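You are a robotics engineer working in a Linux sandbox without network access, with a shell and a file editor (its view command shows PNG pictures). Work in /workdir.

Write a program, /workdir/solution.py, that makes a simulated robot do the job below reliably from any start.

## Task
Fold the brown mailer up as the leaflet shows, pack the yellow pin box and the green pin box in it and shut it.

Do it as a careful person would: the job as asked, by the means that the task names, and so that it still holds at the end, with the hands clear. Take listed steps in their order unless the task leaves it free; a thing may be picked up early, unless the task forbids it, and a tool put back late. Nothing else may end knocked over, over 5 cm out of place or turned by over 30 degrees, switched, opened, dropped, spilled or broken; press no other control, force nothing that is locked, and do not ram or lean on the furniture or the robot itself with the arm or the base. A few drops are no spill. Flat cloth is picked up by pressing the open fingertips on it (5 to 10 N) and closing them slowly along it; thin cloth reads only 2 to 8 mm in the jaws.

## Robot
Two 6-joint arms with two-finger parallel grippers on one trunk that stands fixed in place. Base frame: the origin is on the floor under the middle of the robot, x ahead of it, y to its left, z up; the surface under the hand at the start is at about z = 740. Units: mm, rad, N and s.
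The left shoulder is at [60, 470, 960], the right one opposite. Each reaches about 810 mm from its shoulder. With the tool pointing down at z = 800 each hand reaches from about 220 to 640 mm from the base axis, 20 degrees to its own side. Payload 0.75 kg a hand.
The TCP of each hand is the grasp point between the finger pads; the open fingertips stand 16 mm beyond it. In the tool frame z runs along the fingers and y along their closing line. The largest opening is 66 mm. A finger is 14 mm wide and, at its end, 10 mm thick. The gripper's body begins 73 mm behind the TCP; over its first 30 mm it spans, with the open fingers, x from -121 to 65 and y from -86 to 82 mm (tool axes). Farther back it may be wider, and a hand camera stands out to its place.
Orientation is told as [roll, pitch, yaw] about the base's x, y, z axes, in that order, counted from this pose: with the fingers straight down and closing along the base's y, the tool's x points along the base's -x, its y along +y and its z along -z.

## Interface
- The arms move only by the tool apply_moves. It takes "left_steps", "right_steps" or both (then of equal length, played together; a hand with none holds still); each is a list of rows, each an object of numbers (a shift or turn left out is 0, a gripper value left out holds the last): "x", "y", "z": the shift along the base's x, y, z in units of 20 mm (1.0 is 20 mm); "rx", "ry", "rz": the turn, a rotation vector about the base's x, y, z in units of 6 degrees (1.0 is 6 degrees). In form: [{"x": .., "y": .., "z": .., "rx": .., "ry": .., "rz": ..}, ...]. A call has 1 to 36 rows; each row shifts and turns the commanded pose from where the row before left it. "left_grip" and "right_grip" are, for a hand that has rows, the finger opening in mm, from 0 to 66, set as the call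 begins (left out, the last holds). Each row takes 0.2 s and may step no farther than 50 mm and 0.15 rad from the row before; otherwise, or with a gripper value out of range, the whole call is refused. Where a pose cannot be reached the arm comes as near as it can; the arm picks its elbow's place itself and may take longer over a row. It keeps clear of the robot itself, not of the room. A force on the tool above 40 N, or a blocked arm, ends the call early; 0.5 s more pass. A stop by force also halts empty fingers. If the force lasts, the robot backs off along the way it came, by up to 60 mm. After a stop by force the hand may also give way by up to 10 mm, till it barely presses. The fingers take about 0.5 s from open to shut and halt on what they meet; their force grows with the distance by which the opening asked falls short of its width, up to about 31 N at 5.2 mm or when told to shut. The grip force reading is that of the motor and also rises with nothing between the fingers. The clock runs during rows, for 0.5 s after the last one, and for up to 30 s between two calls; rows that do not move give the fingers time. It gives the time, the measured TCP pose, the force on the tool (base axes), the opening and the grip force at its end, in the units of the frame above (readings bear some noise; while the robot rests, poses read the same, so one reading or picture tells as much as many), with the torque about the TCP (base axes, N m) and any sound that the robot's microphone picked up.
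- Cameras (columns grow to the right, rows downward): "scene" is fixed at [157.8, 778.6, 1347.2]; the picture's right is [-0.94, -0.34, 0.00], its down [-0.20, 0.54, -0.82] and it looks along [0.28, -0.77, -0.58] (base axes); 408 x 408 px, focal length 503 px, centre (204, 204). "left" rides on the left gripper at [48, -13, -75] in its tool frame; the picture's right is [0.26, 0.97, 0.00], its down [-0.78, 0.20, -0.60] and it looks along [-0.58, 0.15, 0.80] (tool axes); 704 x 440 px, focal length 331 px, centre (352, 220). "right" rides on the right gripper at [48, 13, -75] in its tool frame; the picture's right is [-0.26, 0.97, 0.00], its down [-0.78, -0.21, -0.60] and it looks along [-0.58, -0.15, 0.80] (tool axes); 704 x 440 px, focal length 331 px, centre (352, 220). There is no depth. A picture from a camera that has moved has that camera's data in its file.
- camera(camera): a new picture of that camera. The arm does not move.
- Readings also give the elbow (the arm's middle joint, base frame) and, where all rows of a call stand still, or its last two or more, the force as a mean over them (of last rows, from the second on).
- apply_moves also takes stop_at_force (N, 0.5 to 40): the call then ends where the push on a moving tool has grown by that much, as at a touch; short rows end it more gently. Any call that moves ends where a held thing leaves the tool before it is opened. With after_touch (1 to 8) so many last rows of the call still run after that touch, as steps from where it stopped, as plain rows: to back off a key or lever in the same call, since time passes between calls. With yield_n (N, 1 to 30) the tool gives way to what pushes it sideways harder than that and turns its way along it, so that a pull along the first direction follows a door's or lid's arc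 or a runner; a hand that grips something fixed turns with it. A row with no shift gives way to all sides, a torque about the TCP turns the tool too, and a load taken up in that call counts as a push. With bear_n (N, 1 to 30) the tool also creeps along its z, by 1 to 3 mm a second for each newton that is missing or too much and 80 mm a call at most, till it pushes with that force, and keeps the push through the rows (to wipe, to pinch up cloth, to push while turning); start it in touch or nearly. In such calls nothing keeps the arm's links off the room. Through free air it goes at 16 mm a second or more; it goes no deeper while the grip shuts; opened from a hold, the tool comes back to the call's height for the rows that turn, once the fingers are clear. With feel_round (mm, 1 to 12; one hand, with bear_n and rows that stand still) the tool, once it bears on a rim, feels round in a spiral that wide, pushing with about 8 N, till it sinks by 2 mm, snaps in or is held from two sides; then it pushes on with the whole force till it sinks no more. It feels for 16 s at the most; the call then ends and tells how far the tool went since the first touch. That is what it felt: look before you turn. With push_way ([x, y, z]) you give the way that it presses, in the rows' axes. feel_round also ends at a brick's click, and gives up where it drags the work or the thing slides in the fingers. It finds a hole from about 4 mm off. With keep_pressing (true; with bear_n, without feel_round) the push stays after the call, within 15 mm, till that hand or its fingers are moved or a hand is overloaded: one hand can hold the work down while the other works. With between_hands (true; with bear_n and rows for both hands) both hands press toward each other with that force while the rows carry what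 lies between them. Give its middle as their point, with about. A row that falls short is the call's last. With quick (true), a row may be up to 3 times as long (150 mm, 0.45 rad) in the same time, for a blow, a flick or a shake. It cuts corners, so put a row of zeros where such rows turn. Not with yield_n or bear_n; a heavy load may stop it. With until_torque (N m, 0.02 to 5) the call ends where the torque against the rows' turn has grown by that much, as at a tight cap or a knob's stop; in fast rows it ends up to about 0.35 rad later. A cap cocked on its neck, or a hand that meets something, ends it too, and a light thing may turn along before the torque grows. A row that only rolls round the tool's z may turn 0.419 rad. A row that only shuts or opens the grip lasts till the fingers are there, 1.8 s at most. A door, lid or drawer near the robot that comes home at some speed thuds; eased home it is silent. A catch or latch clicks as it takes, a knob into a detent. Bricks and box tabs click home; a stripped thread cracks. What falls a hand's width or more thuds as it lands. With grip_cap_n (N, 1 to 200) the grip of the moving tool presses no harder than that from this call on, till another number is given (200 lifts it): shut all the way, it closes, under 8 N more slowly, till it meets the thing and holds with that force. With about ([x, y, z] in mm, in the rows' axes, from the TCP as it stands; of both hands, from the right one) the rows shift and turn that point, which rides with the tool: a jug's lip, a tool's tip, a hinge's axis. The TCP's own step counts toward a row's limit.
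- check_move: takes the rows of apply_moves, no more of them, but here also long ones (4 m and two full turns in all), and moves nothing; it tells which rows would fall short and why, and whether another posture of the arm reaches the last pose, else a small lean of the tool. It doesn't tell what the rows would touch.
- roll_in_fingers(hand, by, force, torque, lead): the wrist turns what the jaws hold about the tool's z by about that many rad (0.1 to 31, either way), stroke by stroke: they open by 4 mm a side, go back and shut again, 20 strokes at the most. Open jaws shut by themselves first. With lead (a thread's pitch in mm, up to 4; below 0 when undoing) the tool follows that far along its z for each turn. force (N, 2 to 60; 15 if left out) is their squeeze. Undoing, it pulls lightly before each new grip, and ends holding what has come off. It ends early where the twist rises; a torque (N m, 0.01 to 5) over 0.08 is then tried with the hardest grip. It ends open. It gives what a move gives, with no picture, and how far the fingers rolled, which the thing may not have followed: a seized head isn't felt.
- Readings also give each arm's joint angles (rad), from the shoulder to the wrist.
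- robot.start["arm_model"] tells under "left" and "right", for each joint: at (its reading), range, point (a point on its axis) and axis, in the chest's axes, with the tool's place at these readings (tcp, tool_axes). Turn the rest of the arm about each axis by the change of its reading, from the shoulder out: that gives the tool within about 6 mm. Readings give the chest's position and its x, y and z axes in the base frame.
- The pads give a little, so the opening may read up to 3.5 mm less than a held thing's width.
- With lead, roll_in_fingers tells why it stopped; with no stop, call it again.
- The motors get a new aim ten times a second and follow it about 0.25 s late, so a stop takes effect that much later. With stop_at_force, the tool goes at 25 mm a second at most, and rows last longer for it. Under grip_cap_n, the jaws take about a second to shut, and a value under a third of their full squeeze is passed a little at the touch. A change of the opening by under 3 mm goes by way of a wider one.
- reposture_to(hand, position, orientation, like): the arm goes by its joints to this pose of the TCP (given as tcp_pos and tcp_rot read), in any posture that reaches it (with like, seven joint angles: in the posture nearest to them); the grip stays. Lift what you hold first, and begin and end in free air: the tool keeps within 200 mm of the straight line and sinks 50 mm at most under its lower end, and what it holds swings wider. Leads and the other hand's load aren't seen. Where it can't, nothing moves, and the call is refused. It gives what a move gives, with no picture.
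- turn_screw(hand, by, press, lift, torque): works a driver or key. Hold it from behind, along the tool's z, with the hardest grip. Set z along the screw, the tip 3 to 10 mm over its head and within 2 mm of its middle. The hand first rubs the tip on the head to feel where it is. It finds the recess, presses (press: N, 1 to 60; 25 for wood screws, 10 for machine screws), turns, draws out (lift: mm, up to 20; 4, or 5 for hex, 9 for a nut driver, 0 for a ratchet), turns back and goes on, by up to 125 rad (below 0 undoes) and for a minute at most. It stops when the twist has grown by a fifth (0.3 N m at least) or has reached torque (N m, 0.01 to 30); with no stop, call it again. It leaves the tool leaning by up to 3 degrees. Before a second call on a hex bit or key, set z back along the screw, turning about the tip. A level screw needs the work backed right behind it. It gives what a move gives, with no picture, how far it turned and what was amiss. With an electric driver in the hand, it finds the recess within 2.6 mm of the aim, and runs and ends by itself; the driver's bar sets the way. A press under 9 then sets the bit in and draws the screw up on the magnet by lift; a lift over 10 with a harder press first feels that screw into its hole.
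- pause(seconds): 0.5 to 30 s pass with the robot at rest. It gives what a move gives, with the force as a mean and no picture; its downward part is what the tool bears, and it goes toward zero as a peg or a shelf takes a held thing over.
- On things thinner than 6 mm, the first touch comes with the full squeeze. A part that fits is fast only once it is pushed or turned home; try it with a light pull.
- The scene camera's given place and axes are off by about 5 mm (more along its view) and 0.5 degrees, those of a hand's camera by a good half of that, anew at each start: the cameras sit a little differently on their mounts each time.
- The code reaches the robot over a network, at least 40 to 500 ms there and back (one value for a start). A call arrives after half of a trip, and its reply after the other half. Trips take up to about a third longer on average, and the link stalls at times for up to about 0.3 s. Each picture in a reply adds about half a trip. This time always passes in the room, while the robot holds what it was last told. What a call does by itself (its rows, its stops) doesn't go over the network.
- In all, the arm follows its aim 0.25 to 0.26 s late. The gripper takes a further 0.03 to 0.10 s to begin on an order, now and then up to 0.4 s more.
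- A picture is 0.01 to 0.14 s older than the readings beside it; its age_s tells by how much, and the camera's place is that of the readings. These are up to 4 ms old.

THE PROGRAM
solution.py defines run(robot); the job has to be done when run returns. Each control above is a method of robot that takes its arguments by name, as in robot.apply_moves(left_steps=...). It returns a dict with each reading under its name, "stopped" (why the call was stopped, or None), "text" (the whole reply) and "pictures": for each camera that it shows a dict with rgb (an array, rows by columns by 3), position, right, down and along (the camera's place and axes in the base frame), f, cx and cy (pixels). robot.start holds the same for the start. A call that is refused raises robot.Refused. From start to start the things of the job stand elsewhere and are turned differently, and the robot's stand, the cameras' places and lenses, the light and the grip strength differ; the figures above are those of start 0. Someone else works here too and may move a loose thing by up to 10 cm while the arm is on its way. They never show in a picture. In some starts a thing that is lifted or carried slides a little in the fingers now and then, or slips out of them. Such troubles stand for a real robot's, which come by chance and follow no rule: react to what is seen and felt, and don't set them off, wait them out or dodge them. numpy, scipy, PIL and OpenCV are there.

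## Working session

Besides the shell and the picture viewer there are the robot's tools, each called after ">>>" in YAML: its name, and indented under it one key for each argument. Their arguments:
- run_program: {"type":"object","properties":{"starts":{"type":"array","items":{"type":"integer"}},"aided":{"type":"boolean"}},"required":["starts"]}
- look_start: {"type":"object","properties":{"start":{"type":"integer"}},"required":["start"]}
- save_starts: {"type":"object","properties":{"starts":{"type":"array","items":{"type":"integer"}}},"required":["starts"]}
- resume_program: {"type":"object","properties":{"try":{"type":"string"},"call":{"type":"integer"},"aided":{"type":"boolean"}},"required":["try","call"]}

Start 0 reads:
time: 0.0
left_tcp_pos: [368.9, 197.6, 1004.1]
left_tcp_rot: [0.007, 0.007, -0.002]
left_force: [-0.9, 0.0, 0.9]
left_ft_torque: [-0.01, -0.01, 0.0]
left_grip_width: 65.9
left_grasp_force: 0.1
left_joint angles: [0.723, 0.194, 0.0, 1.508, 0.0, 1.45, 0.721]
left_elbow: [147.9, 393.3, 1245.1]
right_tcp_pos: [335.7, -111.0, 998.0]
right_tcp_rot: [-0.008, 0.009, 0.0]
right_force: [0.5, -0.2, 0.3]
right_ft_torque: [-0.06, 0.0, 0.01]
right_grip_width: 66.0
right_grasp_force: 0.0
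right_joint angles: [0.915, 0.342, 0.0, 1.312, 0.002, 1.501, 0.915]
right_elbow: [155.4, -346.2, 1221.4]
chest position: [-0.1, 0.0, 960.0]
chest axes: [[1.0, -0.0004, 0.0], [0.0004, 1.0, 0.0], [0.0, 0.0, 1.0]]
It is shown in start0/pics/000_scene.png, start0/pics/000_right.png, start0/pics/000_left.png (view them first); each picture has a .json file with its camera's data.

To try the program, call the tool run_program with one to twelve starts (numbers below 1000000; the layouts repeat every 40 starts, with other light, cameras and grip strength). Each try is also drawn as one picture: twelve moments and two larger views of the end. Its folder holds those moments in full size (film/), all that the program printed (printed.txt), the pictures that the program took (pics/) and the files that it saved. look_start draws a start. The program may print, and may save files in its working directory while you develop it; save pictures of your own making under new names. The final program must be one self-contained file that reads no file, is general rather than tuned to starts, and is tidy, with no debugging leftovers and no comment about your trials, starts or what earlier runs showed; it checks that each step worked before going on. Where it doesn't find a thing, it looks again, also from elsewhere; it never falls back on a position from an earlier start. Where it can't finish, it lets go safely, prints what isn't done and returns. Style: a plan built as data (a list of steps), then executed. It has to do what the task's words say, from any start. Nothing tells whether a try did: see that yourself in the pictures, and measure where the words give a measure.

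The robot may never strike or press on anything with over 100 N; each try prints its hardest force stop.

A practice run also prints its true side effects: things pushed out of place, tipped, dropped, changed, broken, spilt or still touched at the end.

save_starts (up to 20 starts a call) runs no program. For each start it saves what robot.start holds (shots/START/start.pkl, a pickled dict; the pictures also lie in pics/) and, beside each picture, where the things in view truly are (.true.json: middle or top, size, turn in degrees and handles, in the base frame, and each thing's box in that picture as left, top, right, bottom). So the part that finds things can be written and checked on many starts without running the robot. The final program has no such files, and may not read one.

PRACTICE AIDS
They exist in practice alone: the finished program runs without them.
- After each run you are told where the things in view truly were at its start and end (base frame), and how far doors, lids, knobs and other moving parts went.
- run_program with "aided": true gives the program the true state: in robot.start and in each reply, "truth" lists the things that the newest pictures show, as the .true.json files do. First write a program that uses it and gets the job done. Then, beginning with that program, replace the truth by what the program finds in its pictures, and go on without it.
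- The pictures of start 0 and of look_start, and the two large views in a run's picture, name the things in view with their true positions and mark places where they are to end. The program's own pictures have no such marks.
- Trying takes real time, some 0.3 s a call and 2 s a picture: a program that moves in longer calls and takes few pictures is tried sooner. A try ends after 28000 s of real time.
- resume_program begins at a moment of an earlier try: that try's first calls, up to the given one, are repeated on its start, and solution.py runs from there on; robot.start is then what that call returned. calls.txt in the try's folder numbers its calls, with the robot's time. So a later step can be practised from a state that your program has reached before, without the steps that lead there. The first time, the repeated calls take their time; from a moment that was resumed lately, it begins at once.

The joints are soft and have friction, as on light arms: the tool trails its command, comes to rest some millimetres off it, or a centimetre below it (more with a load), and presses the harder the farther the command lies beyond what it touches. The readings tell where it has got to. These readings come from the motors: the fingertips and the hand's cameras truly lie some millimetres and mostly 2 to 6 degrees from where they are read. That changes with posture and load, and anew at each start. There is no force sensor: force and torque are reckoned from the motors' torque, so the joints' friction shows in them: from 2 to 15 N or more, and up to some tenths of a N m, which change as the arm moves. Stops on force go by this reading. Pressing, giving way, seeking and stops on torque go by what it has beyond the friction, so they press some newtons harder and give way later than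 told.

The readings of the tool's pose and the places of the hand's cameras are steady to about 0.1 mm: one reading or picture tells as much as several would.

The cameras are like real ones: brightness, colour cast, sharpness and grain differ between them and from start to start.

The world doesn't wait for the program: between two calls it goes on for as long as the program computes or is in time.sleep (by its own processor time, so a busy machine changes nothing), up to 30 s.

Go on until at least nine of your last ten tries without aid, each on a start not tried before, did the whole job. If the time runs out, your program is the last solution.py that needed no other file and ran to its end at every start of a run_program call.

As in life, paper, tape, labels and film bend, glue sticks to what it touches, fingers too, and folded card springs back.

```bash
cd /workdir; ls -laR . | head -50; cat start0/pics/*.json; nproc; free -g
```

```text
.:
total 16
drwxr-xr-x  4 agent agent 4096 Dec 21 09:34 .
drwxr-xr-x 22 root  root  4096 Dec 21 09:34 ..
drwxr-xr-x  2 agent agent 4096 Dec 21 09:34 pics
drwxr-xr-x  3 agent agent 4096 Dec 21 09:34 start0

./pics:
total 8
drwxr-xr-x 2 agent agent 4096 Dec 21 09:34 .
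drwxr-xr-x 4 agent agent 4096 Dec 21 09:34 ..

./start0:
total 12
drwxr-xr-x 3 agent agent 4096 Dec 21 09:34 .
drwxr-xr-x 4 agent agent 4096 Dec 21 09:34 ..
drwxr-xr-x 2 agent agent 4096 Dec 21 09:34 pics

./start0/pics:
total 952
drwxr-xr-x 2 agent agent   4096 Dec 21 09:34 .
drwxr-xr-x 3 agent agent   4096 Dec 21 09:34 ..
-rw-r--r-- 1 agent agent    196 Jan  1  1970 000_left.json
-rw-r--r-- 1 agent agent 349775 Jan  1  1970 000_left.png
-rw-r--r-- 1 agent agent    193 Jan  1  1970 000_right.json
-rw-r--r-- 1 agent agent 350644 Jan  1  1970 000_right.png
-rw-r--r-- 1 agent agent    197 Jan  1  1970 000_scene.json
-rw-r--r-- 1 agent agent 249068 Jan  1  1970 000_scene.png
{"position": [321.3, 182.7, 1078.3], "right": [-0.2523, 0.9676, 0.0101], "down": [0.7801, 0.1972, 0.5938], "along": [0.5726, 0.1578, -0.8046], "f": 331.4, "cx": 352.0, "cy": 220.0, "age_s": 0.033}{"position": [288.4, -96.2, 1073.0], "right": [0.257, 0.9663, -0.01], "down": [0.781, -0.2016, 0.5912], "along": [0.5692, -0.1598, -0.8066], "f": 331.4, "cx": 352.0, "cy": 220.0, "age_s": 0.05}{"position": [157.8, 778.6, 1347.2], "right": [-0.9406, -0.3394, 0.0], "down": [-0.1956, 0.5421, -0.8172], "along": [0.2774, -0.7687, -0.5763], "f": 502.7, "cx": 204.0, "cy": 204.0, "age_s": 0.027}2
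               total        used        free      shared  buff/cache   available
Mem:               3           0           3           0           0           3
Swap:              0           0           0
```

View /workdir/start0/pics/000_scene.png

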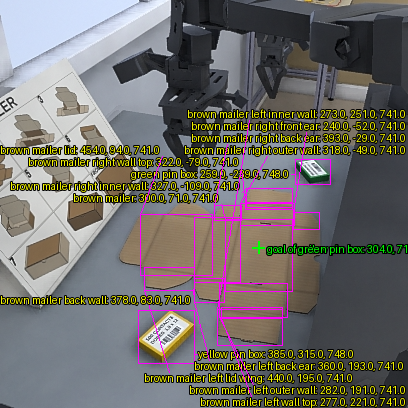

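View /workdir/start0/pics/000_right.png

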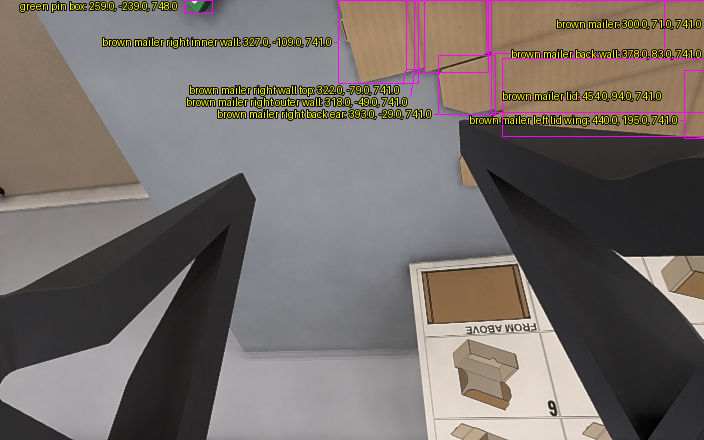

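View /workdir/start0/pics/000_left.png

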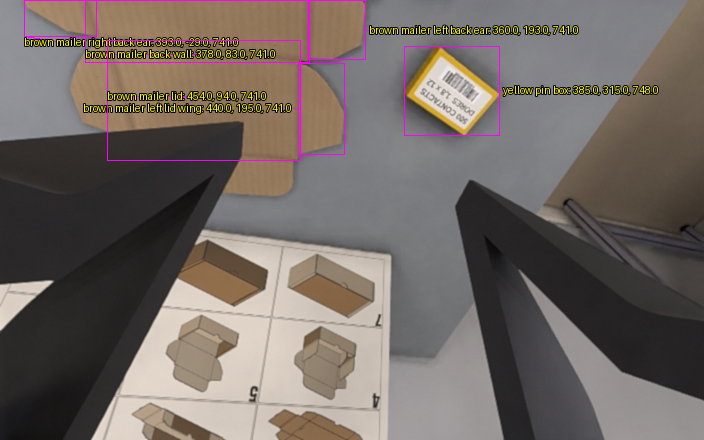

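>>> save_starts:
  starts: [0,1,2,3,4,5,6,7,8,9,10,11,12,13,14,15,16,17,18,19]

```text
shots/0: start.pkl, pics/000_scene.true.json, pics/000_right.true.json, pics/000_left.true.json
shots/1: start.pkl, pics/000_scene.true.json, pics/000_right.true.json, pics/000_left.true.json
shots/2: start.pkl, pics/000_scene.true.json, pics/000_right.true.json, pics/000_left.true.json
shots/3: start.pkl, pics/000_scene.true.json, pics/000_right.true.json, pics/000_left.true.json
shots/4: start.pkl, pics/000_scene.true.json, pics/000_right.true.json, pics/000_left.true.json
shots/5: start.pkl, pics/000_scene.true.json, pics/000_right.true.json, pics/000_left.true.json
shots/6: start.pkl, pics/000_scene.true.json, pics/000_right.true.json, pics/000_left.true.json
shots/7: start.pkl, pics/000_scene.true.json, pics/000_right.true.json, pics/000_left.true.json
shots/8: start.pkl, pics/000_scene.true.json, pics/000_right.true.json, pics/000_left.true.json
shots/9: start.pkl, pics/000_scene.true.json, pics/000_right.true.json, pics/000_left.true.json
shots/10: start.pkl, pics/000_scene.true.json, pics/000_right.true.json, pics/000_left.true.json
shots/11: start.pkl, pics/000_scene.true.json, pics/000_right.true.json, pics/000_left.true.json
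shots/12: start.pkl, pics/000_scene.true.json, pics/000_right.true.json, pics/000_left.true.json
shots/13: start.pkl, pics/000_scene.true.json, pics/000_right.true.json, pics/000_left.true.json
shots/14: start.pkl, pics/000_scene.true.json, pics/000_right.true.json, pics/000_left.true.json
shots/15: start.pkl, pics/000_scene.true.json, pics/000_right.true.json, pics/000_left.true.json
shots/16: start.pkl, pics/000_scene.true.json, pics/000_right.true.json, pics/000_left.true.json
shots/17: start.pkl, pics/000_scene.true.json, pics/000_right.true.json, pics/000_left.true.json
shots/18: start.pkl, pics/000_scene.true.json, pics/000_right.true.json, pics/000_left.true.json
shots/19: start.pkl, pics/000_scene.true.json, pics/000_right.true.json, pics/000_left.true.json
```

>>> look_start:
  start: 1

```text
time: 0.0
left_tcp_pos: [332.9, 120.6, 1001.7]
left_tcp_rot: [0.009, 0.007, -0.002]
left_force: [-0.1, -0.6, -0.4]
left_ft_torque: [0.02, 0.0, -0.02]
left_grip_width: 65.8
left_grasp_force: 0.0
left_joint angles: [0.908, 0.304, 0.0, 1.356, 0.0, 1.492, 0.906]
left_elbow: [149.3, 357.9, 1229.3]
right_tcp_pos: [379.3, -236.9, 1047.4]
right_tcp_rot: [-0.007, 0.007, 0.0]
right_force: [0.4, 0.6, 0.6]
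right_ft_torque: [-0.04, 0.07, 0.01]
right_grip_width: 66.2
right_grasp_force: 0.0
right_joint angles: [0.632, 0.129, 0.0, 1.45, -0.002, 1.573, 0.632]
right_elbow: [141.1, -414.3, 1250.7]
chest position: [-0.1, -0.0, 959.8]
chest axes: [[1.0, -0.0004, 0.0], [0.0004, 1.0, 0.0], [0.0, 0.0, 1.0]]
pictures: runs/002_start1/pics/000_scene.png, runs/002_start1/pics/000_right.png, runs/002_start1/pics/000_left.png
```

```bash
cd /workdir; cat shots/0/pics/000_scene.true.json | python3 -m json.tool --compact; echo; python3 -c "
import pickle
s=pickle.load(open('shots/0/start.pkl','rb'))
for k,v in s.items():
    if k=='pictures':
        for c,p in v.items(): print(c,{a:(b if a!='rgb' else b.shape) for a,b in p.items()})
    else: print(k,':',v)
"; ls shots/0/pics; python3 -V; python3 -c "import cv2,scipy,numpy;print(cv2.__version__,scipy.__version__,numpy.__version__)"; pip list 2>/dev/null
```

```text
{"time_s":0.0,"things":[{"name":"brown mailer","centre":[300.0,71.0,741.0],"size":[186.0,103.0,3.0],"yaw":-81.0,"tilt":0,"foot_top_z":[740.0,743.0],"box":[225,219,292,291]},{"name":"yellow pin box","centre":[385.0,315.0,748.0],"size":[75.0,48.0,16.0],"yaw":-108.0,"tilt":0,"foot_top_z":[740.0,756.0],"box":[138,310,194,363]},{"name":"brown mailer inside","top":[304.0,71.0,743.0],"size":[142.0,76.0],"yaw":-81.0},{"name":"green pin box","centre":[259.0,-239.0,748.0],"size":[75.0,48.0,16.0],"yaw":-54.0,"tilt":0,"foot_top_z":[740.0,756.0],"box":[295,159,330,184]},{"name":"brown mailer right inner wall","centre":[327.0,-109.0,741.0],"handles":[[329.0,-128.0,741.0]],"moves":"turns","axis":[-0.99,-0.15,0.0],"pivot":[323.0,-83.0,741.0],"now":-0.0,"shut_open":[90.0,0.0],"box":[246,188,292,207]},{"name":"brown mailer right wall top","centre":[322.0,-79.0,741.0],"moves":"turns","axis":[-0.99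,-0.15,0.0],"pivot":[322.0,-76.0,741.0],"now":-0.0,"shut_open":[90.0,0.0],"box":[245,202,292,209]},{"name":"brown mailer left back ear","centre":[360.0,193.0,741.0],"handles":[[353.0,210.0,741.0]],"moves":"turns","axis":[0.99,0.15,0.0],"pivot":[365.0,172.0,741.0],"now":0.0,"shut_open":[90.0,0.0],"box":[194,278,224,302]},{"name":"brown mailer right outer wall","centre":[318.0,-49.0,741.0],"moves":"turns","axis":[-0.99,-0.15,0.0],"pivot":[313.0,-21.0,741.0],"now":-0.0,"shut_open":[90.0,0.0],"box":[240,203,294,225]},{"name":"brown mailer left lid wing","centre":[440.0,195.0,741.0],"handles":[[448.0,214.0,741.0]],"moves":"turns","axis":[0.99,0.15,0.0],"pivot":[441.0,175.0,741.0],"now":0.0,"shut_open":[90.0,0.0],"box":[144,267,194,290]},{"name":"brown mailer right back ear","centre":[393.0,-29.0,741.0],"handles":[[392.0,-46.0,741.0]],"moves":"turns","axis":[-0.99,-0.15,0.0],"pivot":[392.0,-6.0,741.0],"now":0.0,"shut_open":[90.0,0.0],"box":[214,205,241,220]},{"name":"brown mailer left outer wall","centre":[282.0,191.0,741.0],"moves":"turns","axis":[0.99,0.15,0.0],"pivot":[286.0,163.0,741.0],"now":-0.0,"shut_open":[90.0,0.0],"box":[219,283,287,317]},{"name":"brown mailer left wall top","centre":[277.0,221.0,741.0],"moves":"turns","axis":[0.99,0.15,0.0],"pivot":[278.0,218.0,741.0],"now":-0.0,"shut_open":[90.0,0.0],"box":[221,307,282,318]},{"name":"brown mailer right front ear","centre":[240.0,-52.0,741.0],"handles":[[246.0,-68.0,741.0]],"moves":"turns","axis":[-0.99,-0.15,0.0],"pivot":[234.0,-30.0,741.0],"now":-0.0,"shut_open":[90.0,0.0],"box":[293,212,319,229]},{"name":"brown mailer left inner wall","centre":[273.0,251.0,741.0],"handles":[[270.0,270.0,741.0]],"moves":"turns","axis":[0.99,0.15,0.0],"pivot":[277.0,224.0,741.0],"now":-0.0,"shut_open":[90.0,0.0],"box":[217,309,282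,345]},{"name":"brown mailer back wall","centre":[378.0,83.0,741.0],"moves":"turns","axis":[0.15,-0.99,0.0],"pivot":[351.0,79.0,741.0],"now":-0.0,"shut_open":[90.0,0.0],"box":[194,217,240,282]},{"name":"brown mailer lid","centre":[454.0,94.0,741.0],"moves":"turns","axis":[0.15,-0.99,0.0],"pivot":[405.0,87.0,741.0],"now":-0.0,"shut_open":[90.0,0.0],"box":[140,214,212,275]}]}

stopped : None
text : time: 0.0
left_tcp_pos: [368.9, 197.6, 1004.1]
left_tcp_rot: [0.007, 0.007, -0.002]
left_force: [-0.9, 0.0, 0.9]
left_ft_torque: [-0.01, -0.01, 0.0]
left_grip_width: 65.9
left_grasp_force: 0.1
left_joint angles: [0.723, 0.194, 0.0, 1.508, 0.0, 1.45, 0.721]
left_elbow: [147.9, 393.3, 1245.1]
right_tcp_pos: [335.7, -111.0, 998.0]
right_tcp_rot: [-0.008, 0.009, 0.0]
right_force: [0.5, -0.2, 0.3]
right_ft_torque: [-0.06, 0.0, 0.01]
right_grip_width: 66.0
right_grasp_force: 0.0
right_joint angles: [0.915, 0.342, 0.0, 1.312, 0.002, 1.501, 0.915]
right_elbow: [155.4, -346.2, 1221.4]
chest position: [-0.1, 0.0, 960.0]
chest axes: [[1.0, -0.0004, 0.0], [0.0004, 1.0, 0.0], [0.0, 0.0, 1.0]]
time : 0.0
left_tcp_pos : [368.9, 197.6, 1004.1]
left_tcp_rot : [0.007, 0.007, -0.002]
left_force : [-0.9, 0.0, 0.9]
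left_ft_torque : [-0.01, -0.01, 0.0]
left_grip_width : 65.9
left_grasp_force : 0.1
left_joint angles : [0.723, 0.194, 0.0, 1.508, 0.0, 1.45, 0.721]
left_elbow : [147.9, 393.3, 1245.1]
right_tcp_pos : [335.7, -111.0, 998.0]
right_tcp_rot : [-0.008, 0.009, 0.0]
right_force : [0.5, -0.2, 0.3]
right_ft_torque : [-0.06, 0.0, 0.01]
right_grip_width : 66.0
right_grasp_force : 0.0
right_joint angles : [0.915, 0.342, 0.0, 1.312, 0.002, 1.501, 0.915]
right_elbow : [155.4, -346.2, 1221.4]
chest position : [-0.1, 0.0, 960.0]
chest axes : [[1.0, -0.0004, 0.0], [0.0004, 1.0, 0.0], [0.0, 0.0, 1.0]]
scene {'position': array([ 157.8,  778.6, 1347.2]), 'right': array([-0.9406, -0.3394,  0.    ]), 'down': array([-0.1956,  0.5421, -0.8172]), 'along': array([ 0.2774, -0.7687, -0.5763]), 'f': 502.7, 'cx': 204.0, 'cy': 204.0, 'age_s': 0.027, 'rgb': (408, 408, 3)}
right {'position': array([ 288.4,  -96.2, 1073. ]), 'right': array([ 0.257 ,  0.9663, -0.01  ]), 'down': array([ 0.781 , -0.2016,  0.5912]), 'along': array([ 0.5692, -0.1598, -0.8066]), 'f': 331.4, 'cx': 352.0, 'cy': 220.0, 'age_s': 0.05, 'rgb': (440, 704, 3)}
left {'position': array([ 321.3,  182.7, 1078.3]), 'right': array([-0.2523,  0.9676,  0.0101]), 'down': array([0.7801, 0.1972, 0.5938]), 'along': array([ 0.5726,  0.1578, -0.8046]), 'f': 331.4, 'cx': 352.0, 'cy': 220.0, 'age_s': 0.033, 'rgb': (440, 704, 3)}
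arm_model : {'left': {'at': [0.72292, 0.19426, 0.0, 1.50779, -0.0007, 1.45019, 0.7203], 'range': [[-3.05433, 3.05433], [-1.81514, 1.22173], [0.0, 0.0], [0.03491, 3.10669], [-3.05433, 3.05433], [-1.8326, 2.19911], [-3.05433, 3.05433]], 'point': [[60.0, 470.0, -48.0], [60.0, 470.0, 0.0], [60.0, 470.0, 0.0], [147.2, 393.0, 282.9], [295.9, 261.8, 256.7], [370.3, 196.3, 243.6], [369.5, 197.0, 138.9]], 'axis': [[0.0, 0.0, -1.0], [0.6616, 0.7499, 0.0], [0.0, 0.0, 0.0], [0.6616, 0.7499, 0.0], [-0.7434, 0.6559, 0.1309], [0.6617, 0.7498, 0.0007], [0.0075, -0.0075, 0.9999]], 'slides': [False, False, False, False, False, False, False], 'tcp': [368.8, 197.8, 43.9], 'tool_axes': [[-1.0, 0.0019, 0.0068], [0.0019, 1.0, 0.0075], [-0.0067, 0.0075, -0.9999]]}, 'right': {'at': [0.91543, 0.34121, 0.0, 1.31266, 0.00244, 1.50133, 0.91385], 'range': [[-3.05433, 3.05433], [-1.81514, 1.22173], [0.0, 0.0], [0.03491, 3.10669], [-3.05433, 3.05433], [-1.8326, 2.19911], [-3.05433, 3.05433]], 'point': [[60.0, -470.0, -48.1], [60.0, -470.0, 0.0], [60.0, -470.0, 0.0], [155.4, -345.9, 262.8], [276.9, -187.9, 246.2], [337.6, -108.9, 237.9], [336.5, -109.9, 133.1]], 'axis': [[0.0, 0.0, 1.0], [-0.7928, 0.6095, 0.0], [0.0, 0.0, 0.0], [-0.7928, 0.6095, 0.0], [0.6074, 0.79, -0.083], [-0.7927, 0.6097, 0.0025], [-0.0103, -0.0093, -0.9999]], 'slides': [False, False, False, False, False, False, False], 'tcp': [335.6, -110.7, 38.1], 'tool_axes': [[-1.0, -0.0004, 0.0095], [-0.0005, 1.0, -0.0093], [-0.0095, -0.0093, -0.9999]]}}
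000_left.json
000_left.png
000_left.true.json
000_right.json
000_right.png
000_right.true.json
000_scene.json
000_scene.png
000_scene.true.json
Python 3.13.15
4.12.0 1.16.1 2.3.5
```

View /workdir/runs/002_start1/pics/000_scene.png

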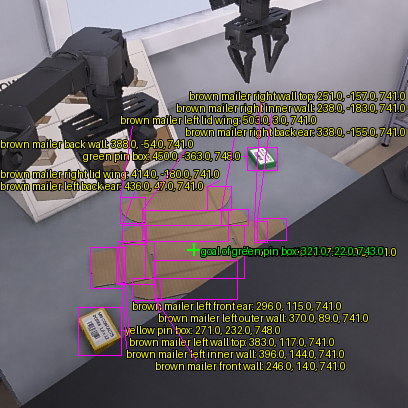

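>>> save_starts:
  starts: [20,21,22,23,24,25,26,27,28,29,30,31,32,33,34,35,36,37,38,39]

```text
shots/20: start.pkl, pics/000_scene.true.json, pics/000_right.true.json, pics/000_left.true.json
shots/21: start.pkl, pics/000_scene.true.json, pics/000_right.true.json, pics/000_left.true.json
shots/22: start.pkl, pics/000_scene.true.json, pics/000_right.true.json, pics/000_left.true.json
shots/23: start.pkl, pics/000_scene.true.json, pics/000_right.true.json, pics/000_left.true.json
shots/24: start.pkl, pics/000_scene.true.json, pics/000_right.true.json, pics/000_left.true.json
shots/25: start.pkl, pics/000_scene.true.json, pics/000_right.true.json, pics/000_left.true.json
shots/26: start.pkl, pics/000_scene.true.json, pics/000_right.true.json, pics/000_left.true.json
shots/27: start.pkl, pics/000_scene.true.json, pics/000_right.true.json, pics/000_left.true.json
shots/28: start.pkl, pics/000_scene.true.json, pics/000_right.true.json, pics/000_left.true.json
shots/29: start.pkl, pics/000_scene.true.json, pics/000_right.true.json, pics/000_left.true.json
shots/30: start.pkl, pics/000_scene.true.json, pics/000_right.true.json, pics/000_left.true.json
shots/31: start.pkl, pics/000_scene.true.json, pics/000_right.true.json, pics/000_left.true.json
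shots/32: start.pkl, pics/000_scene.true.json, pics/000_right.true.json, pics/000_left.true.json
shots/33: start.pkl, pics/000_scene.true.json, pics/000_right.true.json, pics/000_left.true.json
shots/34: start.pkl, pics/000_scene.true.json, pics/000_right.true.json, pics/000_left.true.json
shots/35: start.pkl, pics/000_scene.true.json, pics/000_right.true.json, pics/000_left.true.json
shots/36: start.pkl, pics/000_scene.true.json, pics/000_right.true.json, pics/000_left.true.json
shots/37: start.pkl, pics/000_scene.true.json, pics/000_right.true.json, pics/000_left.true.json
shots/38: start.pkl, pics/000_scene.true.json, pics/000_right.true.json, pics/000_left.true.json
shots/39: start.pkl, pics/000_scene.true.json, pics/000_right.true.json, pics/000_left.true.json
```

```bash
cd /workdir; mkdir -p dev; cat > dev/mont.py <<'E'
import pickle,json,numpy as np,cv2
ims=[]
for i in range(40):
    s=pickle.load(open(f'shots/{i}/start.pkl','rb'))
    im=s['pictures']['scene']['rgb'][:,:,::-1].copy()
    cv2.putText(im,str(i),(5,25),0,0.8,(0,0,255),2)
    ims.append(cv2.resize(im,(408,408)))
    T={}
    for c in ['scene','left','right']:
        for t in json.load(open(f'shots/{i}/pics/000_{c}.true.json'))['things']: T[t['name']]=t
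    m=T.get('brown mailer',{}); 
    print(i,m.get('centre'),m.get('size'),m.get('yaw'),'in',T.get('brown mailer inside',{}).get('size'),[ (n[:6],t['centre'],t['size'],t['yaw']) for n,t in T.items() if not n.startswith('brown')], s['pictures']['scene']['position'], s['pictures']['scene']['f'])
for k in range(0,40,12):
    g=ims[k:k+12]
    while len(g)<12: g.append(g[0]*0)
    cv2.imwrite(f'dev/m{k}.png',np.vstack([np.hstack(g[r*4:r*4+4]) for r in range(3)]))
E
python3 dev/mont.py
```

```text
0 [300.0, 71.0, 741.0] [186.0, 103.0, 3.0] -81.0 in [142.0, 76.0] [('yellow', [385.0, 315.0, 748.0], [75.0, 48.0, 16.0], -108.0), ('green ', [259.0, -239.0, 748.0], [75.0, 48.0, 16.0], -54.0)] [ 157.8  778.6 1347.2] 502.7
1 [317.0, -20.0, 741.0] [186.0, 103.0, 3.0] -116.0 in [142.0, 76.0] [('yellow', [271.0, 232.0, 748.0], [75.0, 48.0, 16.0], 172.0), ('green ', [450.0, -363.0, 748.0], [75.0, 48.0, 16.0], 158.0)] [-207.8  409.8 1425.1] 465.4
2 [278.0, 32.0, 741.0] [186.0, 103.0, 3.0] -95.0 in [142.0, 76.0] [('yellow', [440.0, 270.0, 748.0], [75.0, 48.0, 16.0], 31.0), ('green ', [338.0, -288.0, 748.0], [75.0, 48.0, 16.0], 113.0)] [ 194.4  675.1 1394.6] 556.3
3 [325.0, 134.0, 741.0] [186.0, 103.0, 3.0] -120.0 in [142.0, 76.0] [('yellow', [266.0, 378.0, 748.0], [75.0, 48.0, 16.0], 89.0), ('green ', [414.0, -302.0, 748.0], [75.0, 48.0, 16.0], -163.0)] [  58.9 1057.3 1613.7] 560.5
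4 [374.0, -205.0, 741.0] [186.0, 103.0, 3.0] -68.0 in [142.0, 76.0] [('yellow', [328.0, 149.0, 748.0], [75.0, 48.0, 16.0], -120.0), ('green ', [532.0, -420.0, 748.0], [75.0, 48.0, 16.0], -52.0)] [   62.9 -1272.8  1993.6] 560.5
5 [283.0, -135.0, 741.0] [186.0, 103.0, 3.0] -68.0 in [142.0, 76.0] [('yellow', [443.0, 101.0, 748.0], [75.0, 48.0, 16.0], -19.0), ('green ', [270.0, -427.0, 748.0], [75.0, 48.0, 16.0], -149.0)] [ 187.4 -388.  1723.4] 444.0
6 [356.0, 46.0, 741.0] [186.0, 103.0, 3.0] -62.0 in [142.0, 76.0] [('yellow', [253.0, 390.0, 748.0], [75.0, 48.0, 16.0], 169.0), ('green ', [404.0, -328.0, 748.0], [75.0, 48.0, 16.0], 39.0)] [  76.9  813.5 1358.3] 392.3
7 [337.0, 56.0, 741.0] [186.0, 103.0, 3.0] -102.0 in [142.0, 76.0] [('yellow', [333.0, 425.0, 748.0], [75.0, 48.0, 16.0], 28.0), ('green ', [318.0, -219.0, 748.0], [75.0, 48.0, 16.0], -9.0)] [  41.  1018.1 1692.7] 560.5
8 [416.0, -185.0, 741.0] [186.0, 103.0, 3.0] -130.0 in [142.0, 76.0] [('yellow', [396.0, 114.0, 748.0], [75.0, 48.0, 16.0], -3.0), ('green ', [356.0, -481.0, 748.0], [75.0, 48.0, 16.0], 41.0)] [ 200.   506.6 1385.3] 403.5
9 [344.0, 20.0, 741.0] [186.0, 103.0, 3.0] -123.0 in [142.0, 76.0] [('yellow', [304.0, 279.0, 748.0], [75.0, 48.0, 16.0], -94.0), ('green ', [282.0, -373.0, 748.0], [75.0, 48.0, 16.0], -61.0)] [ 120.4 -129.3 1779.2] 346.4
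10 [302.0, 39.0, 741.0] [186.0, 103.0, 3.0] -108.0 in [142.0, 76.0] [('yellow', [318.0, 398.0, 748.0], [75.0, 48.0, 16.0], 90.0), ('green ', [367.0, -286.0, 748.0], [75.0, 48.0, 16.0], -72.0)] [-160.5 -580.1 1857.6] 560.5
11 [352.0, 0.0, 741.0] [186.0, 103.0, 3.0] -88.0 in [142.0, 76.0] [('yellow', [477.0, 322.0, 748.0], [75.0, 48.0, 16.0], 151.0), ('green ', [354.0, -289.0, 748.0], [75.0, 48.0, 16.0], -131.0)] [ 129.   699.9 1388.4] 560.5
12 [298.0, 23.0, 741.0] [186.0, 103.0, 3.0] -116.0 in [142.0, 76.0] [('yellow', [494.0, 183.0, 748.0], [75.0, 48.0, 16.0], 72.0), ('green ', [426.0, -358.0, 748.0], [75.0, 48.0, 16.0], 72.0)] [  86.  -779.1 1420.4] 546.4
13 [328.0, 42.0, 741.0] [186.0, 103.0, 3.0] -75.0 in [142.0, 76.0] [('yellow', [412.0, 229.0, 748.0], [75.0, 48.0, 16.0], -117.0), ('green ', [389.0, -292.0, 748.0], [75.0, 48.0, 16.0], 26.0)] [ -775.8 -1115.9  2265.6] 560.5
14 [411.0, 76.0, 741.0] [186.0, 103.0, 3.0] -39.0 in [142.0, 76.0] [('yellow', [302.0, 333.0, 748.0], [75.0, 48.0, 16.0], -161.0), ('green ', [596.0, -169.0, 748.0], [75.0, 48.0, 16.0], -3.0)] [ 562.9 -872.2 2035.5] 560.5
15 [309.0, 18.0, 741.0] [186.0, 103.0, 3.0] -68.0 in None [('yellow', [428.0, 358.0, 748.0], [75.0, 48.0, 16.0], 72.0), ('green ', [320.0, -367.0, 748.0], [75.0, 48.0, 16.0], 155.0)] [-203.6 1137.  1979.3] 560.5
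16 [340.0, -134.0, 741.0] [186.0, 103.0, 3.0] -88.0 in [142.0, 76.0] [('yellow', [364.0, 177.0, 748.0], [75.0, 48.0, 16.0], 137.0), ('green ', [401.0, -486.0, 748.0], [75.0, 48.0, 16.0], 101.0)] [  92.6 -232.1 1749.6] 333.6
17 [355.0, -75.0, 741.0] [186.0, 103.0, 3.0] -110.0 in [142.0, 76.0] [('yellow', [539.0, 105.0, 748.0], [75.0, 48.0, 16.0], -177.0), ('green ', [437.0, -357.0, 748.0], [75.0, 48.0, 16.0], 136.0)] [ 217.   395.7 1529.9] 438.2
18 [360.0, 20.0, 741.0] [186.0, 103.0, 3.0] -94.0 in [142.0, 76.0] [('yellow', [376.0, 303.0, 748.0], [75.0, 48.0, 16.0], -162.0), ('green ', [511.0, -268.0, 748.0], [75.0, 48.0, 16.0], -114.0)] [ 163.9  654.1 1405.3] 461.8
19 [349.0, -22.0, 741.0] [186.0, 103.0, 3.0] -83.0 in [142.0, 76.0] [('yellow', [451.0, 251.0, 748.0], [75.0, 48.0, 16.0], 3.0), ('green ', [361.0, -338.0, 748.0], [75.0, 48.0, 16.0], -144.0)] [  42.   864.7 1601.9] 560.5
20 [349.0, -162.0, 741.0] [186.0, 103.0, 3.0] -97.0 in [142.0, 76.0] [('yellow', [368.0, 169.0, 748.0], [75.0, 48.0, 16.0], -80.0), ('green ', [486.0, -493.0, 748.0], [75.0, 48.0, 16.0], -118.0)] [  -59.9 -1413.1  1844.5] 560.5
21 [290.0, -56.0, 741.0] [186.0, 103.0, 3.0] -62.0 in [142.0, 76.0] [('yellow', [281.0, 245.0, 748.0], [75.0, 48.0, 16.0], -64.0), ('green ', [356.0, -392.0, 748.0], [75.0, 48.0, 16.0], 134.0)] [  63.8 -164.2 1769.3] 374.9
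22 [380.0, -181.0, 741.0] [186.0, 103.0, 3.0] -102.0 in [142.0, 76.0] [('yellow', [381.0, 189.0, 748.0], [75.0, 48.0, 16.0], -129.0), ('green ', [576.0, -444.0, 748.0], [75.0, 48.0, 16.0], 150.0)] [ 183.7  376.2 1585.6] 399.9
23 [302.0, 27.0, 741.0] [186.0, 103.0, 3.0] -83.0 in [142.0, 76.0] [('yellow', [272.0, 293.0, 748.0], [75.0, 48.0, 16.0], -148.0), ('green ', [377.0, -339.0, 748.0], [75.0, 48.0, 16.0], -35.0)] [ 182.1  647.7 1475.5] 407.7
24 [312.0, -47.0, 741.0] [186.0, 103.0, 3.0] -75.0 in [142.0, 76.0] [('yellow', [348.0, 257.0, 748.0], [75.0, 48.0, 16.0], -91.0), ('green ', [300.0, -374.0, 748.0], [75.0, 48.0, 16.0], -132.0)] [ 162.   605.2 1455.7] 454.2
25 [384.0, -187.0, 741.0] [186.0, 103.0, 3.0] -78.0 in [142.0, 76.0] [('yellow', [520.0, 78.0, 748.0], [75.0, 48.0, 16.0], 66.0), ('green ', [513.0, -397.0, 748.0], [75.0, 48.0, 16.0], 66.0)] [   4.3 -753.7 1306.8] 560.5
26 [287.0, -38.0, 741.0] [186.0, 103.0, 3.0] -69.0 in [142.0, 76.0] [('yellow', [335.0, 241.0, 748.0], [75.0, 48.0, 16.0], -152.0), ('green ', [306.0, -330.0, 748.0], [75.0, 48.0, 16.0], 170.0)] [-337.6 1369.3 2318.9] 560.5
27 [308.0, -68.0, 741.0] [186.0, 103.0, 3.0] -76.0 in [142.0, 76.0] [('yellow', [293.0, 218.0, 748.0], [75.0, 48.0, 16.0], -110.0), ('green ', [298.0, -450.0, 748.0], [75.0, 48.0, 16.0], -105.0)] [  -8.3    3.3 1733.4] 387.4
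28 [321.0, -28.0, 741.0] [186.0, 103.0, 3.0] -100.0 in [142.0, 76.0] [('yellow', [350.0, 290.0, 748.0], [75.0, 48.0, 16.0], 13.0), ('green ', [535.0, -244.0, 748.0], [75.0, 48.0, 16.0], -134.0)] [ 250.4  663.6 1419.1] 404.3
29 [327.0, -52.0, 741.0] [186.0, 103.0, 3.0] -96.0 in [142.0, 76.0] [('yellow', [390.0, 252.0, 748.0], [75.0, 48.0, 16.0], -65.0), ('green ', [435.0, -332.0, 748.0], [75.0, 48.0, 16.0], -122.0)] [ 149.8  665.5 1307.8] 490.4
30 [360.0, -201.0, 741.0] [186.0, 103.0, 3.0] -89.0 in [142.0, 76.0] [('yellow', [359.0, 126.0, 748.0], [75.0, 48.0, 16.0], -45.0), ('green ', [558.0, -383.0, 748.0], [75.0, 48.0, 16.0], 25.0)] [ -370.  -1594.6  2166.5] 560.5
31 [349.0, -130.0, 741.0] [186.0, 103.0, 3.0] -85.0 in [142.0, 76.0] [('yellow', [526.0, 173.0, 748.0], [75.0, 48.0, 16.0], 174.0), ('green ', [360.0, -459.0, 748.0], [75.0, 48.0, 16.0], 51.0)] [-199.5 -919.2 2230.5] 560.5
32 [306.0, -8.0, 741.0] [186.0, 103.0, 3.0] -83.0 in [142.0, 76.0] [('yellow', [402.0, 306.0, 748.0], [75.0, 48.0, 16.0], -156.0), ('green ', [453.0, -224.0, 748.0], [75.0, 48.0, 16.0], 82.0)] [  66.3 -899.7 1544.2] 560.5
33 [366.0, -154.0, 741.0] [186.0, 103.0, 3.0] -80.0 in [142.0, 76.0] [('yellow', [546.0, 186.0, 748.0], [75.0, 48.0, 16.0], 77.0), ('green ', [492.0, -433.0, 748.0], [75.0, 48.0, 16.0], -90.0)] [ 218.2  590.1 1394.9] 440.5
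34 [325.0, -43.0, 741.0] [186.0, 103.0, 3.0] -88.0 in [142.0, 76.0] [('yellow', [302.0, 317.0, 748.0], [75.0, 48.0, 16.0], 8.0), ('green ', [406.0, -289.0, 748.0], [75.0, 48.0, 16.0], -116.0)] [ 147.3 -733.7 1347.1] 500.2
35 [353.0, -51.0, 741.0] [186.0, 103.0, 3.0] -125.0 in [142.0, 76.0] [('yellow', [325.0, 360.0, 748.0], [75.0, 48.0, 16.0], 158.0), ('green ', [317.0, -284.0, 748.0], [75.0, 48.0, 16.0], 34.0)] [ 126.2  745.8 1390.7] 543.2
36 [357.0, -146.0, 741.0] [186.0, 103.0, 3.0] -119.0 in [142.0, 76.0] [('yellow', [402.0, 175.0, 748.0], [75.0, 48.0, 16.0], -156.0), ('green ', [449.0, -547.0, 748.0], [75.0, 48.0, 16.0], -147.0)] [ 181.5  342.3 1591.9] 431.0
37 [370.0, -165.0, 741.0] [186.0, 103.0, 3.0] -69.0 in [142.0, 76.0] [('yellow', [495.0, 203.0, 748.0], [75.0, 48.0, 16.0], -148.0), ('green ', [365.0, -455.0, 748.0], [75.0, 48.0, 16.0], 8.0)] [  -24.9 -1398.1  1852.2] 560.5
38 [343.0, 13.0, 741.0] [186.0, 103.0, 3.0] -92.0 in [142.0, 76.0] [('yellow', [388.0, 283.0, 748.0], [75.0, 48.0, 16.0], -130.0), ('green ', [416.0, -288.0, 748.0], [75.0, 48.0, 16.0], 139.0)] [ -58.2  946.5 1478.4] 560.5
39 [330.0, -141.0, 741.0] [186.0, 103.0, 3.0] -85.0 in [142.0, 76.0] [('yellow', [422.0, 122.0, 748.0], [75.0, 48.0, 16.0], -146.0), ('green ', [486.0, -475.0, 748.0], [75.0, 48.0, 16.0], -1.0)] [  -29.9 -1003.   1648.8] 560.5
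```

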